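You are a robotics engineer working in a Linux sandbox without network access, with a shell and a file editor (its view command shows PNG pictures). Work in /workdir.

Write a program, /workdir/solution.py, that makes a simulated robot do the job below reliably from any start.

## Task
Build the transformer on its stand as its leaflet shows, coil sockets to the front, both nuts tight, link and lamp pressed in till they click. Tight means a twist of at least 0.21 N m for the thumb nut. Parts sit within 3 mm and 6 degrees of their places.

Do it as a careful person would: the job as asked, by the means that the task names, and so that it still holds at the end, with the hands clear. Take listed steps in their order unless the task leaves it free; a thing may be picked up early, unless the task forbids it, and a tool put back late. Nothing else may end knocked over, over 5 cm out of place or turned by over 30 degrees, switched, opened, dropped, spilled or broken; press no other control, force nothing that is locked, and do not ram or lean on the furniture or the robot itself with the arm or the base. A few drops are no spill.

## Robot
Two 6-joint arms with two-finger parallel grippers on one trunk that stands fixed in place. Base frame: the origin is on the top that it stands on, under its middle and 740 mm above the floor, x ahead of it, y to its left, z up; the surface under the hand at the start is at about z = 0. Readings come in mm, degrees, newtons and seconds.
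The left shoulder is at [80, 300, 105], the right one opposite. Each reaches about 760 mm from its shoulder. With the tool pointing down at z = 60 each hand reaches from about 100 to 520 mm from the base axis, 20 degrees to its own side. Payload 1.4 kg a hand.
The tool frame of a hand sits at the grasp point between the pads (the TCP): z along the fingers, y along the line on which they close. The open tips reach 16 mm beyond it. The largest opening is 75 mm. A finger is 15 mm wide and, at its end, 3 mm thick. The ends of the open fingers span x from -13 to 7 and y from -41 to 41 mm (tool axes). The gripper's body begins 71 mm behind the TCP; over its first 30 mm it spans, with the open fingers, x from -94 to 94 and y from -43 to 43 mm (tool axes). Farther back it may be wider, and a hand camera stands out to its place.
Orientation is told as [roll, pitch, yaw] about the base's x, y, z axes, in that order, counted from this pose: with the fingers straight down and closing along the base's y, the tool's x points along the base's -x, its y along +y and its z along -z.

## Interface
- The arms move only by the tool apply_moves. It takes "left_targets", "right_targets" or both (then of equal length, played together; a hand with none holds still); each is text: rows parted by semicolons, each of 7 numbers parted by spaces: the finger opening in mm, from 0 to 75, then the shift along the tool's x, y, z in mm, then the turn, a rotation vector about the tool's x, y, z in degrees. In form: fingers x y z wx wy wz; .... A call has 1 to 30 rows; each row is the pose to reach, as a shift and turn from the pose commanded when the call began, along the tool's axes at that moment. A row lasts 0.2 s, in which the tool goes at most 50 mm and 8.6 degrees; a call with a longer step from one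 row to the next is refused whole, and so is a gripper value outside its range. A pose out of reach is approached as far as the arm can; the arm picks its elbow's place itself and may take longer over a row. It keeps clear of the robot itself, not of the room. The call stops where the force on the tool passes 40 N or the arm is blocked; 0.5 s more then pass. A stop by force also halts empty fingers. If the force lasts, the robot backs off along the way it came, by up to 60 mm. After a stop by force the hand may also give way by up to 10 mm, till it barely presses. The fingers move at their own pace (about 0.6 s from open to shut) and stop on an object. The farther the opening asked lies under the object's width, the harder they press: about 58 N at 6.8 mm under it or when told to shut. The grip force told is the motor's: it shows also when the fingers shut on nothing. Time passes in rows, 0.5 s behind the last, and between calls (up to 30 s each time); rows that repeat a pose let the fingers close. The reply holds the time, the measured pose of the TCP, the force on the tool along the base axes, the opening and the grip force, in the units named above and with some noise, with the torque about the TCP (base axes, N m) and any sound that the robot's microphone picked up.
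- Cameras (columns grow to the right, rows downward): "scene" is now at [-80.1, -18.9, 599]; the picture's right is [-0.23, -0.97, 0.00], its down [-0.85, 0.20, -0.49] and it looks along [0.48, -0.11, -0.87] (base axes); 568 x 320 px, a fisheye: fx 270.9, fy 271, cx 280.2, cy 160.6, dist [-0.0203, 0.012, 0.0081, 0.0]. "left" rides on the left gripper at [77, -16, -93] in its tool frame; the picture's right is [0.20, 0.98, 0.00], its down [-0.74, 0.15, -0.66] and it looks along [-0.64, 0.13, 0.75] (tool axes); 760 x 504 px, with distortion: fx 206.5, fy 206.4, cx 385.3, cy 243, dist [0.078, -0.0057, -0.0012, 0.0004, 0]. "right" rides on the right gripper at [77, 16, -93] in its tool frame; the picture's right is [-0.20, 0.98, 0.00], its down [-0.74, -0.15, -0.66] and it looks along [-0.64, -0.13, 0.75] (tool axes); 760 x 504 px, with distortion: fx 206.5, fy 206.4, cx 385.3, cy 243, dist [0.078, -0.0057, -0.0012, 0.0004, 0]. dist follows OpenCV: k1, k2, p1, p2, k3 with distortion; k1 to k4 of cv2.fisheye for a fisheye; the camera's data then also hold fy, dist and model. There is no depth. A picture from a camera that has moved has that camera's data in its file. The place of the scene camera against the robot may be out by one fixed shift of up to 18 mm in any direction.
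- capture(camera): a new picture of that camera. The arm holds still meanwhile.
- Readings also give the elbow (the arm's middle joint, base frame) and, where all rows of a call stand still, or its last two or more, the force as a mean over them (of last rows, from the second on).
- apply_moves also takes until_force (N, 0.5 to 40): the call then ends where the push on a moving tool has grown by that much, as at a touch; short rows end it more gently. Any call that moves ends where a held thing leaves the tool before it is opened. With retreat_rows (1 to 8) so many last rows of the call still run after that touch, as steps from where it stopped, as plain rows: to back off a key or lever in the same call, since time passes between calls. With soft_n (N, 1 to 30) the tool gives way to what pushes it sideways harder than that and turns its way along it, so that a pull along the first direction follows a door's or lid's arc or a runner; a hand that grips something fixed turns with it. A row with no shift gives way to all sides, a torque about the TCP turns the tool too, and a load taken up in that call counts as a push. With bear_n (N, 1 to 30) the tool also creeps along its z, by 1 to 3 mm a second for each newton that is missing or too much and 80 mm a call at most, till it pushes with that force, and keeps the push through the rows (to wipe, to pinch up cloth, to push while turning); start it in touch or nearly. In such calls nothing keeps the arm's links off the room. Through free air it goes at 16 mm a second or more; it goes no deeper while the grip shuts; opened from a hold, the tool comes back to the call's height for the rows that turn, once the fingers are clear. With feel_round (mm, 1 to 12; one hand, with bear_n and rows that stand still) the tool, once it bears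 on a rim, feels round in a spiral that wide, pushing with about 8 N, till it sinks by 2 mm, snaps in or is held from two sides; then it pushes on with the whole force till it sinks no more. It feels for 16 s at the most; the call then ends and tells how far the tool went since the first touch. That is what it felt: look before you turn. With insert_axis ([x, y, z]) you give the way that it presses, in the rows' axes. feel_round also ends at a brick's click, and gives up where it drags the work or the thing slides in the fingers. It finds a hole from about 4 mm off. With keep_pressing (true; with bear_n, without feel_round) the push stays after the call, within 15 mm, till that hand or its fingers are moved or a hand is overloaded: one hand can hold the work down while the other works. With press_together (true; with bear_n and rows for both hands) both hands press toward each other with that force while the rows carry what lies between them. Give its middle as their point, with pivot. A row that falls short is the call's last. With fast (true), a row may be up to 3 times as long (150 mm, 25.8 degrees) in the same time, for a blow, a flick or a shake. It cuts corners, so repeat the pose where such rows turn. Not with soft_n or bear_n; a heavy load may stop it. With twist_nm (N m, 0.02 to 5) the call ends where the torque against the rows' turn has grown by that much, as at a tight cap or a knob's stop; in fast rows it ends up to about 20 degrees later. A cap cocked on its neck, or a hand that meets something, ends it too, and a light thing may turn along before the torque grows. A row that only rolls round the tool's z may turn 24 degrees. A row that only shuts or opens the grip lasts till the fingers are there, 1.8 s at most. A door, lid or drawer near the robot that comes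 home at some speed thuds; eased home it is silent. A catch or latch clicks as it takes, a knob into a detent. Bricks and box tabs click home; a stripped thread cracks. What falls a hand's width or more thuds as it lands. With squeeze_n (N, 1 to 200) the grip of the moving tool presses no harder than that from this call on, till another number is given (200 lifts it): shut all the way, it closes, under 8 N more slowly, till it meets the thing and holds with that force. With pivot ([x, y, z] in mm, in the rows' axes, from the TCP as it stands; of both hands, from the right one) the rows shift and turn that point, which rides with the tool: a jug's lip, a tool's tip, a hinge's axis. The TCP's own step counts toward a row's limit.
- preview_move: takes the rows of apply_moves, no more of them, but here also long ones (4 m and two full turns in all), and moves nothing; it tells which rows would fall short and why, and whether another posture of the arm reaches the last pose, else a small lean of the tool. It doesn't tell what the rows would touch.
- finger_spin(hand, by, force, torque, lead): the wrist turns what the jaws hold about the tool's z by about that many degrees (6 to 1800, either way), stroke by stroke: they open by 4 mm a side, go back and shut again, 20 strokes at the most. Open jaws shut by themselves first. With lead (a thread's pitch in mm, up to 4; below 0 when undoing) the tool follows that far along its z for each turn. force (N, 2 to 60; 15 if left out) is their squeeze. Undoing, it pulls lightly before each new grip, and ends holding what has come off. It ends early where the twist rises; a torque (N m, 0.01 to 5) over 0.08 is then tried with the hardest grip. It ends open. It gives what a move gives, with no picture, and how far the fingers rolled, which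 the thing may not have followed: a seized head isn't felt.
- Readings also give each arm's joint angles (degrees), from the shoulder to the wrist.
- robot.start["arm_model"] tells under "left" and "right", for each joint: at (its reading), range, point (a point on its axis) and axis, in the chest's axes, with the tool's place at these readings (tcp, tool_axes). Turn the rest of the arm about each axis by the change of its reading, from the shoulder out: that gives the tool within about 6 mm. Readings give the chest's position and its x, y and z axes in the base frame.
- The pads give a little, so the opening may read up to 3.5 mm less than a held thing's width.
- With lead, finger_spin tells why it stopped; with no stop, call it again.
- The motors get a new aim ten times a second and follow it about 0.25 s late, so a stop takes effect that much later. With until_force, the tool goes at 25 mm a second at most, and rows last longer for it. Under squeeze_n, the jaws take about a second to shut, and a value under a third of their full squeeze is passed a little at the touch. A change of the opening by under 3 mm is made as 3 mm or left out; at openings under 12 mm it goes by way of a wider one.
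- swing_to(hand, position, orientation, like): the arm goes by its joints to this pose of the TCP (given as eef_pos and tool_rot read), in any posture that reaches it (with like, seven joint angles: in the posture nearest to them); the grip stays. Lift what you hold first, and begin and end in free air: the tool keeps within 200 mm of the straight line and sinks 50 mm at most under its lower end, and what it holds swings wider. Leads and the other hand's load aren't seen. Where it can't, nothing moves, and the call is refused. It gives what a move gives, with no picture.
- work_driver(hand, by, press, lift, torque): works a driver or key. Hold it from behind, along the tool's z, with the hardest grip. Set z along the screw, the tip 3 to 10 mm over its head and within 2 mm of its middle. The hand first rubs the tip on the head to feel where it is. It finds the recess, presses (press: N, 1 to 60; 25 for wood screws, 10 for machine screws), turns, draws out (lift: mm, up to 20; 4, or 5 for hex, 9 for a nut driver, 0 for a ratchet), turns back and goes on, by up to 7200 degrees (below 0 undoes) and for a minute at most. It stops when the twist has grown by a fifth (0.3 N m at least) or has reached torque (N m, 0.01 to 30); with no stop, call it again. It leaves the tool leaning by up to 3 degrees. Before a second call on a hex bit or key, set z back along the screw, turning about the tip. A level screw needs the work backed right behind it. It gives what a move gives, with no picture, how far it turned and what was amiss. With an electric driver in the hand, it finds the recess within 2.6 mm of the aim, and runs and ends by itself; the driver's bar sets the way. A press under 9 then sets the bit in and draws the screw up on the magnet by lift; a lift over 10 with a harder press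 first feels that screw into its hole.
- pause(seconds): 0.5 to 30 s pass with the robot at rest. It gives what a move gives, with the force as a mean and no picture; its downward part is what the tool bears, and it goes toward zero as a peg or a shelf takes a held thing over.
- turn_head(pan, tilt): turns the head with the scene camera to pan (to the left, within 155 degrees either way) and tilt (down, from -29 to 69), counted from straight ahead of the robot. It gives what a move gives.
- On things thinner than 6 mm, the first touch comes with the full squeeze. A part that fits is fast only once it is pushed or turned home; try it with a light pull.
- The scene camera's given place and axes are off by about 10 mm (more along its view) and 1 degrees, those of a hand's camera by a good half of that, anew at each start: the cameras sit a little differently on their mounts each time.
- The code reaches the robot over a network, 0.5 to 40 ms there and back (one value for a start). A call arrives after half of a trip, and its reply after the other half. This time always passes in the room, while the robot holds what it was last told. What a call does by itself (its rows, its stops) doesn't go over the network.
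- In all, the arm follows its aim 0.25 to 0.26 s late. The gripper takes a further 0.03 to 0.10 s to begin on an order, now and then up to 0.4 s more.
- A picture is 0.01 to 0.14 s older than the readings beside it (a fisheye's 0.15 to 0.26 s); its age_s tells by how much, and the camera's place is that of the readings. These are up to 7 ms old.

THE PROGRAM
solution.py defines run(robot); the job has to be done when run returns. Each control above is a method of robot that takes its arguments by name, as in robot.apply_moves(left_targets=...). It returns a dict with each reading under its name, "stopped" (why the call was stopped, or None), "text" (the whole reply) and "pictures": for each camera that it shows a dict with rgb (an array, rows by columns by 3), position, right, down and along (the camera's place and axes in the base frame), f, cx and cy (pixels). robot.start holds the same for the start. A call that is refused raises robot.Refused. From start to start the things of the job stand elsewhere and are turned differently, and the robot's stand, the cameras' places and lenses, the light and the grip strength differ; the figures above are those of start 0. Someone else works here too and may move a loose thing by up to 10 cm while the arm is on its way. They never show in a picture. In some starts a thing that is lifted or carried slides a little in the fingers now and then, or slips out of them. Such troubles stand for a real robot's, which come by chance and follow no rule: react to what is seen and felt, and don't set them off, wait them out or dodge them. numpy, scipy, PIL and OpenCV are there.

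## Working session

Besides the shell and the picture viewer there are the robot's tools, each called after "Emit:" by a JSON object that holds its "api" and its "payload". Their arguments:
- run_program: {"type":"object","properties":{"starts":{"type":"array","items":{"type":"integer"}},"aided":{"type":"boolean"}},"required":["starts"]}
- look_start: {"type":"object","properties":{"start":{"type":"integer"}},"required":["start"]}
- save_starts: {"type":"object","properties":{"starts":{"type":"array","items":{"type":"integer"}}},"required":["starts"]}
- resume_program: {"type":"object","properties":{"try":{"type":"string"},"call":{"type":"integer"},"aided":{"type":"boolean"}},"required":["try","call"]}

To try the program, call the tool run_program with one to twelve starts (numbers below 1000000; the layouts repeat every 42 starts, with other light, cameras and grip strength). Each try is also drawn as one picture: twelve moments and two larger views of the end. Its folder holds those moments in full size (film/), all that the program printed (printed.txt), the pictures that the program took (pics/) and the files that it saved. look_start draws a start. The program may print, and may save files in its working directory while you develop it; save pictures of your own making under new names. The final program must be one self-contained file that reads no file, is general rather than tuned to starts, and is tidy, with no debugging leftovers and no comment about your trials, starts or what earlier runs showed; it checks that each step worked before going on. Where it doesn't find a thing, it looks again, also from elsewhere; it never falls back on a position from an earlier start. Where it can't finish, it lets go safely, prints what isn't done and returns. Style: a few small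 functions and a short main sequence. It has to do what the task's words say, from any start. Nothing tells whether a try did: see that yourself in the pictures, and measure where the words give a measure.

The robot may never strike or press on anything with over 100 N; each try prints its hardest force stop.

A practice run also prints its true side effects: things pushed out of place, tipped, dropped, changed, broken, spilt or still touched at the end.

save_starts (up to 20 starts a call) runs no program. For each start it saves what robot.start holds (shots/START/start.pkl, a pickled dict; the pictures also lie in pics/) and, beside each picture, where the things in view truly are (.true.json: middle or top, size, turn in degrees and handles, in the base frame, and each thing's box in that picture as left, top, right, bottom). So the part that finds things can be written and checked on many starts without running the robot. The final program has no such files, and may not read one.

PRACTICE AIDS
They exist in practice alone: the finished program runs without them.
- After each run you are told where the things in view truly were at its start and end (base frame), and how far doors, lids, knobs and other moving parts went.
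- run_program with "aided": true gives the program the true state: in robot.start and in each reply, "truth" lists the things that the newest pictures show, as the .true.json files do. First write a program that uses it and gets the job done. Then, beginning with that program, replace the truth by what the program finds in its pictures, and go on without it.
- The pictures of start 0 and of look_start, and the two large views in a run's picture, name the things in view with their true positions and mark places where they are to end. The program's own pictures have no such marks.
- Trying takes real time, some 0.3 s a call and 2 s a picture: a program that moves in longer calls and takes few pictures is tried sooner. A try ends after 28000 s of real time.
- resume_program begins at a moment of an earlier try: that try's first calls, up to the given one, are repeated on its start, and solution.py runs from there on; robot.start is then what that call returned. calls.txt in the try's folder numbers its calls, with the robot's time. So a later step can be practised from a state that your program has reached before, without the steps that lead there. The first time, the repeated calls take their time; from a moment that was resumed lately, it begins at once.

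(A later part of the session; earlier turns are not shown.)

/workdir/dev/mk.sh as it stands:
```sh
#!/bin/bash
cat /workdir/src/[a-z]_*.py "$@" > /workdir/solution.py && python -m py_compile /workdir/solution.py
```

```bash
cd /workdir; cat src/z_dev.py; cat dev/final.py
```

```text
# ---- development only
import pickle, time, io, os, traceback
np.set_printoptions(precision=2, suppress=True, linewidth=170)
class Stream(list):
    file = None
    def append(self, l):
        self.file = self.file or open("log.pkl", "wb"); pickle.dump(l, self.file)
        list.append(self, l[:1] if l[0] in ("look", "move", "said") else l)
LOG, TEXT, LOUD = Stream(), [], {"!"}
def note(kind, *a):
    if kind == "move":
        arm, want, cmd, options = a
        LOG.append((kind, arm.side, want, cmd, arm.q, arm.sag, arm.way, arm.tool(), options, {k: v for k, v in arm.reply.items() if k not in ("pictures", "truth")}, arm.load))
    elif kind == "text":
        extra = [l for l in a[0].split("\n") if not l.startswith(("left_", "right_", "clock", "chest", "head ", "head_", "left joints", "right joints"))]
        if extra and CELL: note("said", extra)
    elif kind == "look":
        arm, view = a
        LOG.append((kind, arm.side, view.picture, view.pose, view.table, arm.q, arm.width, arm.model.mount(), view.located, view.fit.share, view.fit.support,
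                    (arm.held.name, arm.grip) if arm.held else None, [(t.name, t.pose) for t in CELL[0].things if t.pose is not None] if CELL else []))
        TEXT.append(f"look {sum(l[0] == 'look' for l in LOG) - 1} {arm.side} {view.fit.share:.2f} {view.fit.support:.0f} fix {(arm.tool() - arm.model.tool(arm.q))[:3, 3]}")
    else:
        LOG.append((kind,) + a)
        TEXT.append(" ".join(str(x) for x in (kind,) + a))
        if kind in LOUD: print(TEXT[-1])
CELL = []
class Counted:
    def __init__(self, robot): self._r, self.n, self.start, self.Refused, self.truth = robot, 0, robot.start, robot.Refused, {}
    def __getattr__(self, name):
        f = getattr(self._r, name)
        def call(**k):
            self.n += 1
            r = f(**k); self.last = r
            return r
        return call
def checkpoint(cell, label):
    shapes = {id(v): k for k, v in globals().items() if isinstance(v, Shape)}
    class P(pickle.Pickler):
        def persistent_id(self, o):
            if isinstance(o, type) and globals().get(o.__name__) is o and o.__module__ == Cell.__module__: return ("class", o.__name__)
            if o is cell.robot: return ("robot",)
            if isinstance(o, Plan): return ("plan", {**o._asdict(), "arm": None})
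            if isinstance(o, Thing): return ("thing", o.name)
            if isinstance(o, Shape) and id(o) in shapes: return ("class", shapes[id(o)])
            if isinstance(o, View): return ("view", o.picture, o.pose, o.riders, o.table)
    state = {t.name: {k: v for k, v in t.__dict__.items() if k in ("pose", "seated", "last_seen", "arm", "grip", "angle", "bias")} for t in cell.things}
    d = dict(cell.__dict__)
    for k in ("ground", "litter", "bare"): d[k] = cv2.imencode(".png", np.uint16(d[k] * 10))[1]
    if label == "mishap": label += str(cell.robot.n)
    with open(f"ck_{label}.pkl", "wb") as f: P(f).dump((cell.robot.n, state, d, cell.robot.start if "pictures" in cell.robot.start else None))
    TEXT.append(f"ck {label} {cell.robot.n}")
def restore(robot, path):
    stand = Thing("stand", STAND); things = {t.name: t for t in [stand, Thing("holder", HOLDER)] + parts_list(stand)}
    class U(pickle.Unpickler):
        def persistent_load(self, p):
            if p[0] == "class": return globals()[p[1]]
            if p[0] == "plan": return Plan(**p[1])
            if p[0] == "robot": return robot
            if p[0] == "thing": return things[p[1]]
            v = View(p[1], p[2], p[3]); v.table = p[4]; return v
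    robot.n, state, d, robot.start = U(open(path, "rb")).load()
    for k, v in state.items(): things[k].__dict__.update(v)
    for t in things.values():
        if not t.seated and hasattr(t, "arm"): t.arm = None
    cell = Cell.__new__(Cell); cell.__dict__.update(d)
    cell.__dict__.setdefault("snaps", [])
    for a in cell.arms.values(): 
        a.snaps = cell.snaps; a.__dict__.setdefault("last_opening", 40)
        a.__dict__.setdefault("troubles", []); a.__dict__.setdefault("grip_doubt", spread(1, 1, 1, 1, 1, 1))
        if np.ndim(a.load) == 0: a.load = np.array([0, 0, a.load])
    for k in ("ground", "litter", "bare"): setattr(cell, k, (cv2.imdecode(d[k], -1) / 10).astype(np.float32 if k == "ground" else np.uint8))
    g = cell.ground[:400]; g[g > 50] = 50
    return cell
def truth_pose(x):
    n = x['name']; c = x.get('centre'); y = x.get('yaw', 0)
    kind = [k for k in ('core', 'coil', 'yoke', 'bar', 'nut', 'link', 'lamp', 'holder') if k in n.split()]
    if not kind: return None
    kind = kind[0]; T = pose(c) @ turn(2, y - 90)
    if kind == 'coil': return n.split()[0], pose((c[0], c[1], c[2] - 23)) @ turn(2, y + 90) @ shift(10.5, 0, 0)
    if x['tilt'] > 45: T = T @ turn(1, 90)
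    T = T @ shift(0, 0, -x['size'][2] / 2)
    if kind == 'nut': T[2, 3] -= .5
    return kind, T
def session(robot, body):
    resumed = robot.start["clock"] > 1; robot = Counted(robot)
    import cProfile, resource; profile = cProfile.Profile(); profile.enable()
    try:
        if resumed: CELL.append(restore(robot, open("/workdir/dev/resume.txt").read().strip()))
        body(robot, CELL[0] if resumed else None)
    except Exception:
        print(traceback.format_exc()[-260:])
    finally:
        print(" ".join(f"{l[1].split()[0]}{l[2][:3].round(1)}".replace("  ", " ") for l in LOG if l[0] == "seated"), [l[2] for l in LOG if l[0] == "inserted"], *[f"{l[3]}/{l[4]}" for l in LOG if l[0] == "tight"])
        LOG.file.close(); profile.disable(); profile.dump_stats("prof"); print(f"cpu {time.process_time():.0f} rss {resource.getrusage(0).ru_maxrss >> 10}"); open("notes.txt", "w").write("\n".join(TEXT))
import glob,re,sys
src=''.join(open(f).read() for f in sorted(glob.glob('/workdir/src/[a-y]_*.py')))
out=[]
for line in src.split('\n'):
    s=line.strip()
    if s.startswith(('note(','checkpoint(')) or s.endswith('# dev'): continue
    out.append(line)
text='\n'.join(out).rstrip('\n')+'\n'
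assert 'note(' not in text and 'checkpoint' not in text
open(sys.argv[1] if len(sys.argv)>1 else '/workdir/solution.py','w').write(text)
compile(text,'final','exec')
print(len(out),'lines; long:',sum(len(l)>130 for l in out))
```

```bash
cd /workdir; ls runs | tr '\n' ' '; echo; df -h /workdir | tail -1; du -sh runs; nproc; free -g
```

```text
002_start1 005_start0 006_start24 007_start24 008_start1 008_start11 008_start16 009_start18 009_start21 009_start31 009_start36 009_start5 009_start6 010_start1 010_start3 010_start36 010_start5 011_start3 012_start3 013_start3 014_start36 015_start36 016_start36 017_start11 017_start36 017_start40 017_start5 017_start7 017_start9 018_start11 018_start36 018_start40 018_start5 018_start7 018_start9 019_start11 020_start0 020_start11 020_start15 020_start16 020_start18 020_start3 020_start36 020_start4 020_start40 020_start5 020_start7 020_start9 021_start36 022_start36 023_start36 024_start36 025_start1 025_start11 025_start15 025_start18 025_start21 025_start3 025_start33 025_start35 025_start4 025_start40 025_start7 025_start8 026_start4 027_start0 027_start10 027_start11 027_start12 027_start13 027_start14 027_start16 027_start17 027_start2 027_start5 027_start6 027_start9 028_start10 029_start19 029_start20 029_start22 029_start23 029_start24 029_start25 029_start26 029_start27 029_start28 029_start29 029_start30 029_start31 030_start16 030_start23 031_start46 031_start52 031_start53 031_start62 031_start72 031_start74 031_start76 031_start78 031_start79 031_start80 031_start81 031_start83 032_start53 033_start53 034_start53 
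/dev/vda        252G   17G   65G  21% /
15G	runs
2
               total        used        free      shared  buff/cache   available
Mem:               3           0           3           0           0           3
Swap:              0           0           0
```

```bash
cd /workdir; for s in 83 62 78; do echo "== $s"; cat runs/031_start$s/printed.txt | cut -c1-300; done; grep -n "find\|mishap" runs/031_start83/notes.txt | cut -c1-200 | head -40
```

```text
== 83
holder 0.73x1 BAD, core 0.3x7 BAD, red 0.67x1 BAD, blue 0.68x1 BAD, yoke 0.55x1 BAD, clamp 0.64x1 BAD, left 0.66x1 BAD, right 0.69x1 BAD, link 0.59x1 BAD, lamp 0.45x1 BAD
Mishap: the lamp is not seen to sit in its place.
The transformer is built.
core[ 0.1 0.1 -0.2] red[-0.3 -0.5 0.2] blue[ 0.1 -0.9 0.7] yoke[ 0.9 -0.5 0. ] clamp[0.7 0.3 0.6] left[-0.1 -0.  0.2] right[-0.1 -0.4 -0.2] link[ 0.6 0.2 -1. ] lamp[-1.1 1.6 -0.2] [0, 0, 0, 1, 0, 0, 0, 0, 0] 102/0.16 108/0.13 6/0.47 112/0.5 6/0.62 4/0.51
cpu 269 rss 406
== 62
yoke 0.41x1 BAD, right 0.25x3
Mishap: the clamp bar is not to be seen in the fingers.
Mishap: the clamp bar is not where it was.
The transformer is built.
core[-0.1 0.5 -0.2] red[0.4 0.3 0.1] blue[-0.2 -0.2 0.3] yoke[ 0.6 -0.4 0. ] clamp[-0.1 -0.1 -0. ] left[0. 0.3 0.2] right[0.4 0.3 0.2] link[-0.3 0.7 -1.5] lamp[ 2.5 -1.2 -2.3] [0, 0, 0, 0, 0, 0, 0, 0, 0] 156/0.15 102/0.19 6/0.45 42/0.46 6/0.49 8/0.5
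cpu 247 rss 450
== 78

Mishap: the right arm's move is out of reach.
Mishap: the lamp does not click.
The transformer is built.
core[ 0.3 -0.5 -0.1] red[0.6 0.3 0.1] blue[ 0.5 -0.2 0. ] yoke[ 1.7 -0.2 -0.1] clamp[ 0.8 -0. -0.3] left[-0.1 -0.2 0.1] right[-0.2 0. -0. ] link[-3.7 0.9 -0.8] lamp[ 0.6 -1.1 -2.4] lamp[-0.3 -1.6 -0. ] [0, 0, 0, 0, 0, 0, 0, 0, 0] 48/0.14 72/0.13 4/0.46 60/0.49 4/0.58 6/0.47
cpu 149 rss 424
16:find holder 0.73 [ 380.82 -283.39   -0.67] []
17:find core 0.14 [ 177.74 -401.65   -0.39] []
19:find core 0.12 [ 399.24 -400.5     0.18] []
21:find core 0.13 [ 406.68 -401.85   -1.06] [np.float64(0.12245412517192635)]
23:find core 0.11 [ 142.29 -400.38    1.52] []
25:find core 0.06 [ 376.4  -404.34   -0.29] []
27:find core 0.32 [291.28 165.61  -0.94] []
29:find core 0.3 [291.22 165.06  -0.11] [np.float64(0.31827265130480303)]
30:find red coil 0.67 [ 221.97 -222.76    0.16] []
31:find blue coil 0.68 [277.97  84.43   0.1 ] []
32:find yoke 0.55 [ 496.99 -341.03    0.02] []
33:find clamp bar 0.64 [455.5  -48.38  -0.13] []
34:find left nut 0.66 [361.98  84.85  -0.48] []
35:find right nut 0.69 [ 319.59 -350.44    0.97] []
36:find link 0.59 [ 311.04 -287.26    5.56] []
37:find lamp 0.45 [ 238.57 -102.22    7.81] []
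674:mishap the lamp is not seen to sit in its place 
675:ck mishap878 878
```

```bash
cd /workdir; grep -v "^settle\|^stroke\|^lower\|^said" runs/031_start62/notes.txt | cut -c1-170 | sed -n 1,200p
```

```text
look 0 right 0.66 425 fix [-0.02 -0.01 -0.02]
look 1 right 0.61 308 fix [-0.11  0.02 -0.16]
look 2 right 0.74 425 fix [-0.19 -0.09  0.02]
look 3 right 0.77 351 fix [ 0.25 -0.3  -0.34]
look 4 right 0.61 349 fix [-0.66 -0.21  0.39]
look 5 right 0.68 351 fix [-0.08  0.35  0.21]
look 6 right 0.71 312 fix [-0.4   0.16  0.12]
look 7 left 0.75 395 fix [-0.06 -0.03 -0.03]
look 8 left 0.62 292 fix [0.13 0.3  0.34]
look 9 left 0.62 310 fix [-0.07 -0.44 -0.12]
look 10 left 0.65 435 fix [-0.24 -0.66 -0.98]
look 11 left 0.74 381 fix [ 0.46 -0.54 -0.04]
look 12 left 0.76 297 fix [ 0.26  0.03 -0.2 ]
look 13 left 0.60 424 fix [-0.3  -0.44 -0.52]
find holder 0.7 [ 377.15 -279.91   -0.49] []
find core 0.61 [397.72 146.2    0.11] []
find red coil 0.78 [ 210.18 -208.27    0.09] []
find blue coil 0.72 [316.97 112.    -0.24] []
find yoke 0.41 [ 192.91 -116.34   -0.27] []
find clamp bar 0.61 [463.89  -3.13  -0.7 ] []
find left nut 0.71 [289.26  46.54  -0.3 ] []
find right nut 0.21 [ 123.36 -223.36    0.85] []
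look 14 right 0.62 357 fix [ 0.01  0.09 -0.07]
find right nut 0.22 [ 123.31 -223.34    0.71] [np.float64(0.2112715624941696)]
look 15 right 0.78 258 fix [0.1  0.17 0.14]
find right nut 0.25 [ 123.25 -223.23    0.22] [np.float64(0.2112715624941696), np.float64(0.22146727729363808)]
find link 0.57 [ 317.53 -290.23    6.01] []
find lamp 0.31 [ 376.91 -412.66    8.13] []
look 16 right 0.00 0 fix [0. 0. 0.]
find lamp 0.49 [ 377.23 -414.21    7.13] [np.float64(0.3053755166674743)]
ck survey 43
plan clamp bar 32.0 right 0 [-1.    0.    0.    0.    0.38 -0.92 -0.   -5.55 19.4 ] 0.0 True
plan link 32.0 right 0 [ 0.    1.    0.   -0.99  0.   -0.13 12.39  0.   27.63] 0.0 False
plan lamp 33.0 right 0 [  0.     1.     0.     0.97   0.    -0.26 -16.42   0.    26.9 ] 0.0 True
plan core 27.0 left 0 [ 0.    1.    0.    0.71  0.   -0.71 -7.42 35.   67.42] 0.0 True
look 17 left 0.00 0 fix [0. 0. 0.]
track core 0.76 219 0.89 [-1.19  0.96 -0.49 -0.12  0.13  0.52]
look 18 left 0.62 7 fix [0. 0. 0.]
track core 0.77 209 0.94 [-0.51  0.18 -0.25  0.05  0.16  0.01]
width 19.7
grip 0.77 [-0.32 -0.28 -0.31  0.06  0.11 -0.04]
look 19 left 0.00 0 fix [0. 0. 0.]
suits 13.170083390789419
grip 0.7 [ 0.05 -0.01  0.11 -0.03  0.09 -0.02]
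look 20 left 0.47 227 fix [-0.42  0.04 -0.83]
miss [-4.02 -0.51 13.77 -3.84 -0.52 13.7 ]
grip 0.7 [-0.09 -0.01  0.03  0.02  0.03  0.06]
look 21 left 0.55 229 fix [ 0.16  0.26 -1.52]
miss [ 0.8   0.44 -3.    0.53  0.45 -2.87]
grip 0.7 [-0.13  0.02  0.06  0.01  0.16  0.06]
look 22 left 0.54 224 fix [ 0.18  0.56 -1.24]
miss [ 0.02  0.75  0.37 -0.22  0.76  0.21]
inserted core 0
look 23 left 0.58 241 fix [ 0.4   0.09 -0.6 ]
track core 0.68 180 0.96 [-0.11  0.51 -0.25  0.1  -0.02 -0.02]
seated core [-0.11  0.51 -0.25  0.1  -0.02 -0.02]
ck core 80
plan red coil 17.0 left 0 [ 1.    0.   -0.   -0.   -0.61 -0.79  0.    7.61 51.92] 0.0 True
look 24 left 0.63 273 fix [0.12 0.07 0.08]
track red coil 0.65 201 0.92 [-0.    0.03 -0.34 -0.05  0.02  0.12]
look 25 left 0.63 264 fix [-0.05 -0.24  0.06]
track red coil 0.66 202 0.95 [ 0.24 -0.1  -0.08  0.04 -0.09  0.15]
width 47.6
grip 0.65 [-0.76 -0.68 -0.42  0.03 -0.21 -0.12]
look 26 left 0.61 264 fix [ 0.08  0.56 -1.38]
suits 12.579115045867884
grip 0.66 [ 0.04 -0.02 -0.01  0.02  0.07  0.07]
look 27 left 0.61 273 fix [ 0.09  0.17 -0.08]
track core 0.57 72 0.95 [-0.05 -0.02  0.    0.   -0.08  0.22]
miss [-0.26 -1.37 11.87 -0.08 -1.37 11.67]
grip 0.65 [ 0.01 -0.01 -0.06 -0.01 -0.05  0.03]
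look 28 left 0.62 273 fix [0.21 0.03 0.19]
track core 0.55 53 0.92 [ 0.   -0.01  0.    0.   -0.05  0.18]
miss [ 0.13 -0.29  0.62  0.16 -0.3   0.66]
inserted red coil 0
look 29 left 0.57 247 fix [-0.11  0.17 -0.08]
track red coil 0.63 164 0.96 [ 0.4   0.33  0.11 -0.68 -0.04 -0.14]
seated red coil [ 0.4   0.33  0.11 -0.68 -0.04 -0.14]
ck red 112
plan blue coil 18.0 right 0 [-1.    0.    0.    0.    0.38 -0.92 -0.   -4.02 51.7 ] 0.0 True
look 30 right 0.33 15 fix [0. 0. 0.]
track blue coil 0.65 194 0.9 [-0.14 -0.58 -0.27  0.05  0.22 -0.17]
look 31 right 0.17 8 fix [0. 0. 0.]
track blue coil 0.65 198 0.91 [ 0.34 -0.07  0.07 -0.01  0.01 -0.13]
width 47.3
grip 0.62 [ 0.04 -0.25 -0.58 -0.06  0.13  0.12]
look 32 right 0.36 13 fix [0. 0. 0.]
suits 5.492044088910829
grip 0.59 [ 0.01 -0.02 -0.01 -0.03  0.04 -0.02]
look 33 right 0.59 221 fix [0.16 0.45 0.26]
track core 0.68 39 0.92 [-0.18  0.03  0.   -0.01 -0.08 -0.21]
miss [-0.21 -0.51 11.01 -0.23 -0.51 10.91]
grip 0.6 [ 0.03  0.02 -0.06  0.02  0.04  0.  ]
look 34 right 0.60 222 fix [ 0.22  0.   -0.  ]
track core 0.61 29 0.95 [ 0.02  0.01  0.   -0.    0.01 -0.06]
miss [ 0.7  -0.37 -0.43  0.6  -0.37 -0.49]
inserted blue coil 0
look 35 right 0.61 343 fix [0.15 0.22 0.  ]
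track blue coil 0.54 137 0.87 [-0.19 -0.2   0.34  0.28 -0.13  0.23]
seated blue coil [-0.19 -0.2   0.34  0.28 -0.13  0.23]
ck blue 154
plan yoke 15.0 right 0 [-1.    0.   -0.    0.    0.26 -0.97 -0.   -2.72 20.14] 0.0 True
look 36 right 0.43 406 fix [ 0.16  0.04 -0.23]
track yoke 0.72 93 0.98 [-3.67  0.38 -0.33 -0.04 -0.27 -0.18]
look 37 right 0.37 321 fix [ 0.16  0.04 -0.23]
track yoke 0.64 91 0.99 [-0.18 -0.02 -0.05 -0.09  0.12  0.09]
width 19.7
grip 0.83 [ 0.28 -1.18 -1.17 -0.2   0.29 -0.48]
look 38 right 0.44 430 fix [ 0.82 -1.19 -0.92]
suits 4.399941567060162
grip 0.63 [ 0.1  -0.08  0.08 -0.28 -0.17  0.06]
look 39 right 0.67 379 fix [0.   0.19 0.08]
miss [-1.4   0.72  8.02 -1.59  0.72  8.27]
grip 0.62 [ 0.02 -0.02  0.01 -0.15 -0.05  0.02]
look 40 right 0.64 360 fix [ 0.09  0.65 -0.02]
miss [0.13 0.54 0.62 0.2  0.54 0.65]
inserted yoke 0
look 41 right 0.65 406 fix [ 0.24  0.23 -0.12]
track yoke 0.61 87 0.7 [ 0.62 -0.36  0.04 -0.02  0.03 -0.08]
seated yoke [ 0.62 -0.36  0.04 -0.02  0.03 -0.08]
ck yoke 181
plan clamp bar 32.0 right 0 [-1.    0.    0.    0.    0.38 -0.92 -0.   -5.55 19.4 ] 0.0 True
look 42 right 0.60 65 fix [-0.14  0.05  0.11]
track clamp bar 0.64 106 0.46 [ 2.74 -0.06 -0.06 -0.02 -0.06 -1.67]
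look 43 right 0.46 53 fix [-0.13  0.06  0.11]
track clamp bar 0.49 88 0.19 [ 1.1   0.09  0.04  0.01 -0.04 -0.07]
width 23.5
grip 0.21 [-0. -0.  0.  0. -0. -0.]
look 44 right 0.57 65 fix [-0.76  0.69 -1.67]
suits 14.850760200085627
grip 0.32 [0.44 0.   0.38 0.23 0.83 0.01]
look 45 right 0.73 251 fix [ 0.33 -0.44  0.07]
miss [-0.84 -1.63  8.22 -0.63 -1.68  4.56]
grip 0.33 [ 0.41 -0.11  0.2   0.16  0.58  0.02]
look 46 right 0.72 251 fix [-0.01 -0.28  0.15]
miss [ 0.05 -0.29  0.01  0.1  -0.31 -2.15]
grip 0.36 [ 0.27  0.24 -0.15  0.71  0.92  0.26]
look 47 right 0.72 242 fix [ 0.23 -0.25  0.48]
miss [ 0.04 -0.15  5.73  1.03 -0.19  3.2 ]
grip 0.31 [ 0.02  0.02 -0.1   0.06 -0.1  -0.11]
look 48 right 0.75 222 fix [-0.01 -0.24  0.3 ]
miss [ 0.03  0.08 -1.47  0.69  0.07 -1.05]
grip 0.32 [ 0.04  0.09 -0.16  0.32  0.48  0.01]
look 49 right 0.80 205 fix [ 0.55 -0.79  0.19]
miss [-0.87 -0.05  5.64 -0.89 -0.06  4.57]
grip 0.35 [-0.02  0.13  0.29  0.64 -0.14 -0.23]
look 50 right 0.78 209 fix [ 0.31 -0.44  0.33]
miss [-0.33  0.81 -1.85  0.51  0.79 -1.83]
grip 0.32 [ 0.03  0.05 -0.06  0.27  0.25 -0.04]
look 51 right 0.80 205 fix [ 0.27 -0.36  0.56]
miss [0.32 0.23 3.   0.13 0.23 2.9 ]
grip 0.34 [ 0.04  0.01 -0.08  0.06  0.27  0.06]
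look 52 right 0.78 205 fix [ 0.27 -0.59  0.57]
miss [0.66 0.72 1.49 0.64 0.72 1.08]
grip 0.25 [-0.  0.  0.  0.  0. -0.]
look 53 right 0.79 194 fix [ 0.39 -0.47  0.53]
mishap the clamp bar is not to be seen in the fingers 
ck mishap278 278
grip 0.15 [-0.  0.  0.  0.  0. -0.]
look 54 right 0.47 245 fix [ 0.8   0.1  -0.17]
look 55 right 0.52 206 fix [ 0.23  0.17 -0.04]
track clamp bar 0.55 92 0.21 [-1.12 -0.06 -0.77 -0.03 -0.04  1.39]
plan clamp bar 30.0 left 0 [ 1.    0.   -0.   -0.   -0.5  -0.87  0.    7.25 18.56] 0.0 True
look 56 left 0.50 447 fix [ 0.51 -0.2  -0.09]
track clamp bar 0.44 81 -0.03 [ 0.23 -0.96 -1.3  -0.07  0.03  0.24]
mishap the clamp bar is not where it was 
ck mishap294 294
find clamp bar 0.48 [223.31  70.93  -1.22] []
plan clamp bar 39.0 right 0 [-1.    0.    0.    0.    0.26 -0.97 -0.   -3.75 20.01] 0.0 True
look 57 right 0.46 57 fix [0. 0. 0.]
track clamp bar 0.87 162 0.53 [-0.79  1.75 -0.07 -0.02 -0.1  -0.12]
look 58 right 0.46 48 fix [0. 0. 0.]
track clamp bar 0.78 150 0.48 [ 0.58 -0.14  0.02 -0.01 -0.05  0.03]
width 23.2
grip 0.67 [-0.19 -0.59  0.83  0.78 -0.77 -0.47]
look 59 right 0.48 58 fix [0. 0. 0.]
suits 27.1377888467767
grip 0.78 [-0.03 -0.06  0.13 -0.21  0.02  0.  ]
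look 60 right 0.71 326 fix [ 0.3  -0.23  0.4 ]
miss [-0.61  0.24 15.4  -0.33  0.22 17.31]
grip 0.75 [ 0.01 -0.05 -0.29 -0.09  0.04  0.03]
look 61 right 0.68 298 fix [ 0.06  0.02 -0.15]
miss [-0.25 -0.1  -1.21 -0.76 -0.09 -2.09]
inserted clamp bar 0
look 62 right 0.69 350 fix [0.32 0.15 0.25]
track clamp bar 0.76 140 0.25 [-0.11 -0.05 -0.04 -0.06 -0.07 -0.28]
seated clamp bar [-0.11 -0.05 -0.04 -0.06 -0.07 -0.28]
ck clamp 335
plan left nut 9.0 left 0 [ 0.71  0.71 -0.    0.43 -0.43 -0.79 -6.24  6.24 19.  ] 0.0 True
look 63 left 0.59 334 fix [ 0.3  -0.08 -0.07]
track left nut 0.84 57 0.75 [-0.14  0.02  0.1  -0.1   0.04  0.09]
look 64 left 0.53 255 fix [ 0.28 -0.02 -0.04]
track left nut 0.78 53 0.37 [ 0.02 -0.06  0.02 -0.02  0.06  0.01]
width 28.7
grip 0.75 [ 0.15 -0.06  0.1  -0.07 -0.13  0.08]
look 65 left 0.65 257 fix [ 0.07  0.05 -0.77]
suits 4.242739270326689
grip 0.84 [-0.06  0.    0.13 -0.02  0.06  0.01]
look 66 left 0.57 599 fix [0.21 0.03 0.39]
miss [-0.84  0.04 10.02 -0.84  0.04 10.02]
```

```bash
cd /workdir; rm -f dev/stop.txt; dev/mk.sh dev/x1.py; ls -la solution.py
```

```text
-rw-r--r-- 1 agent agent 103206 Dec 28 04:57 solution.py
```

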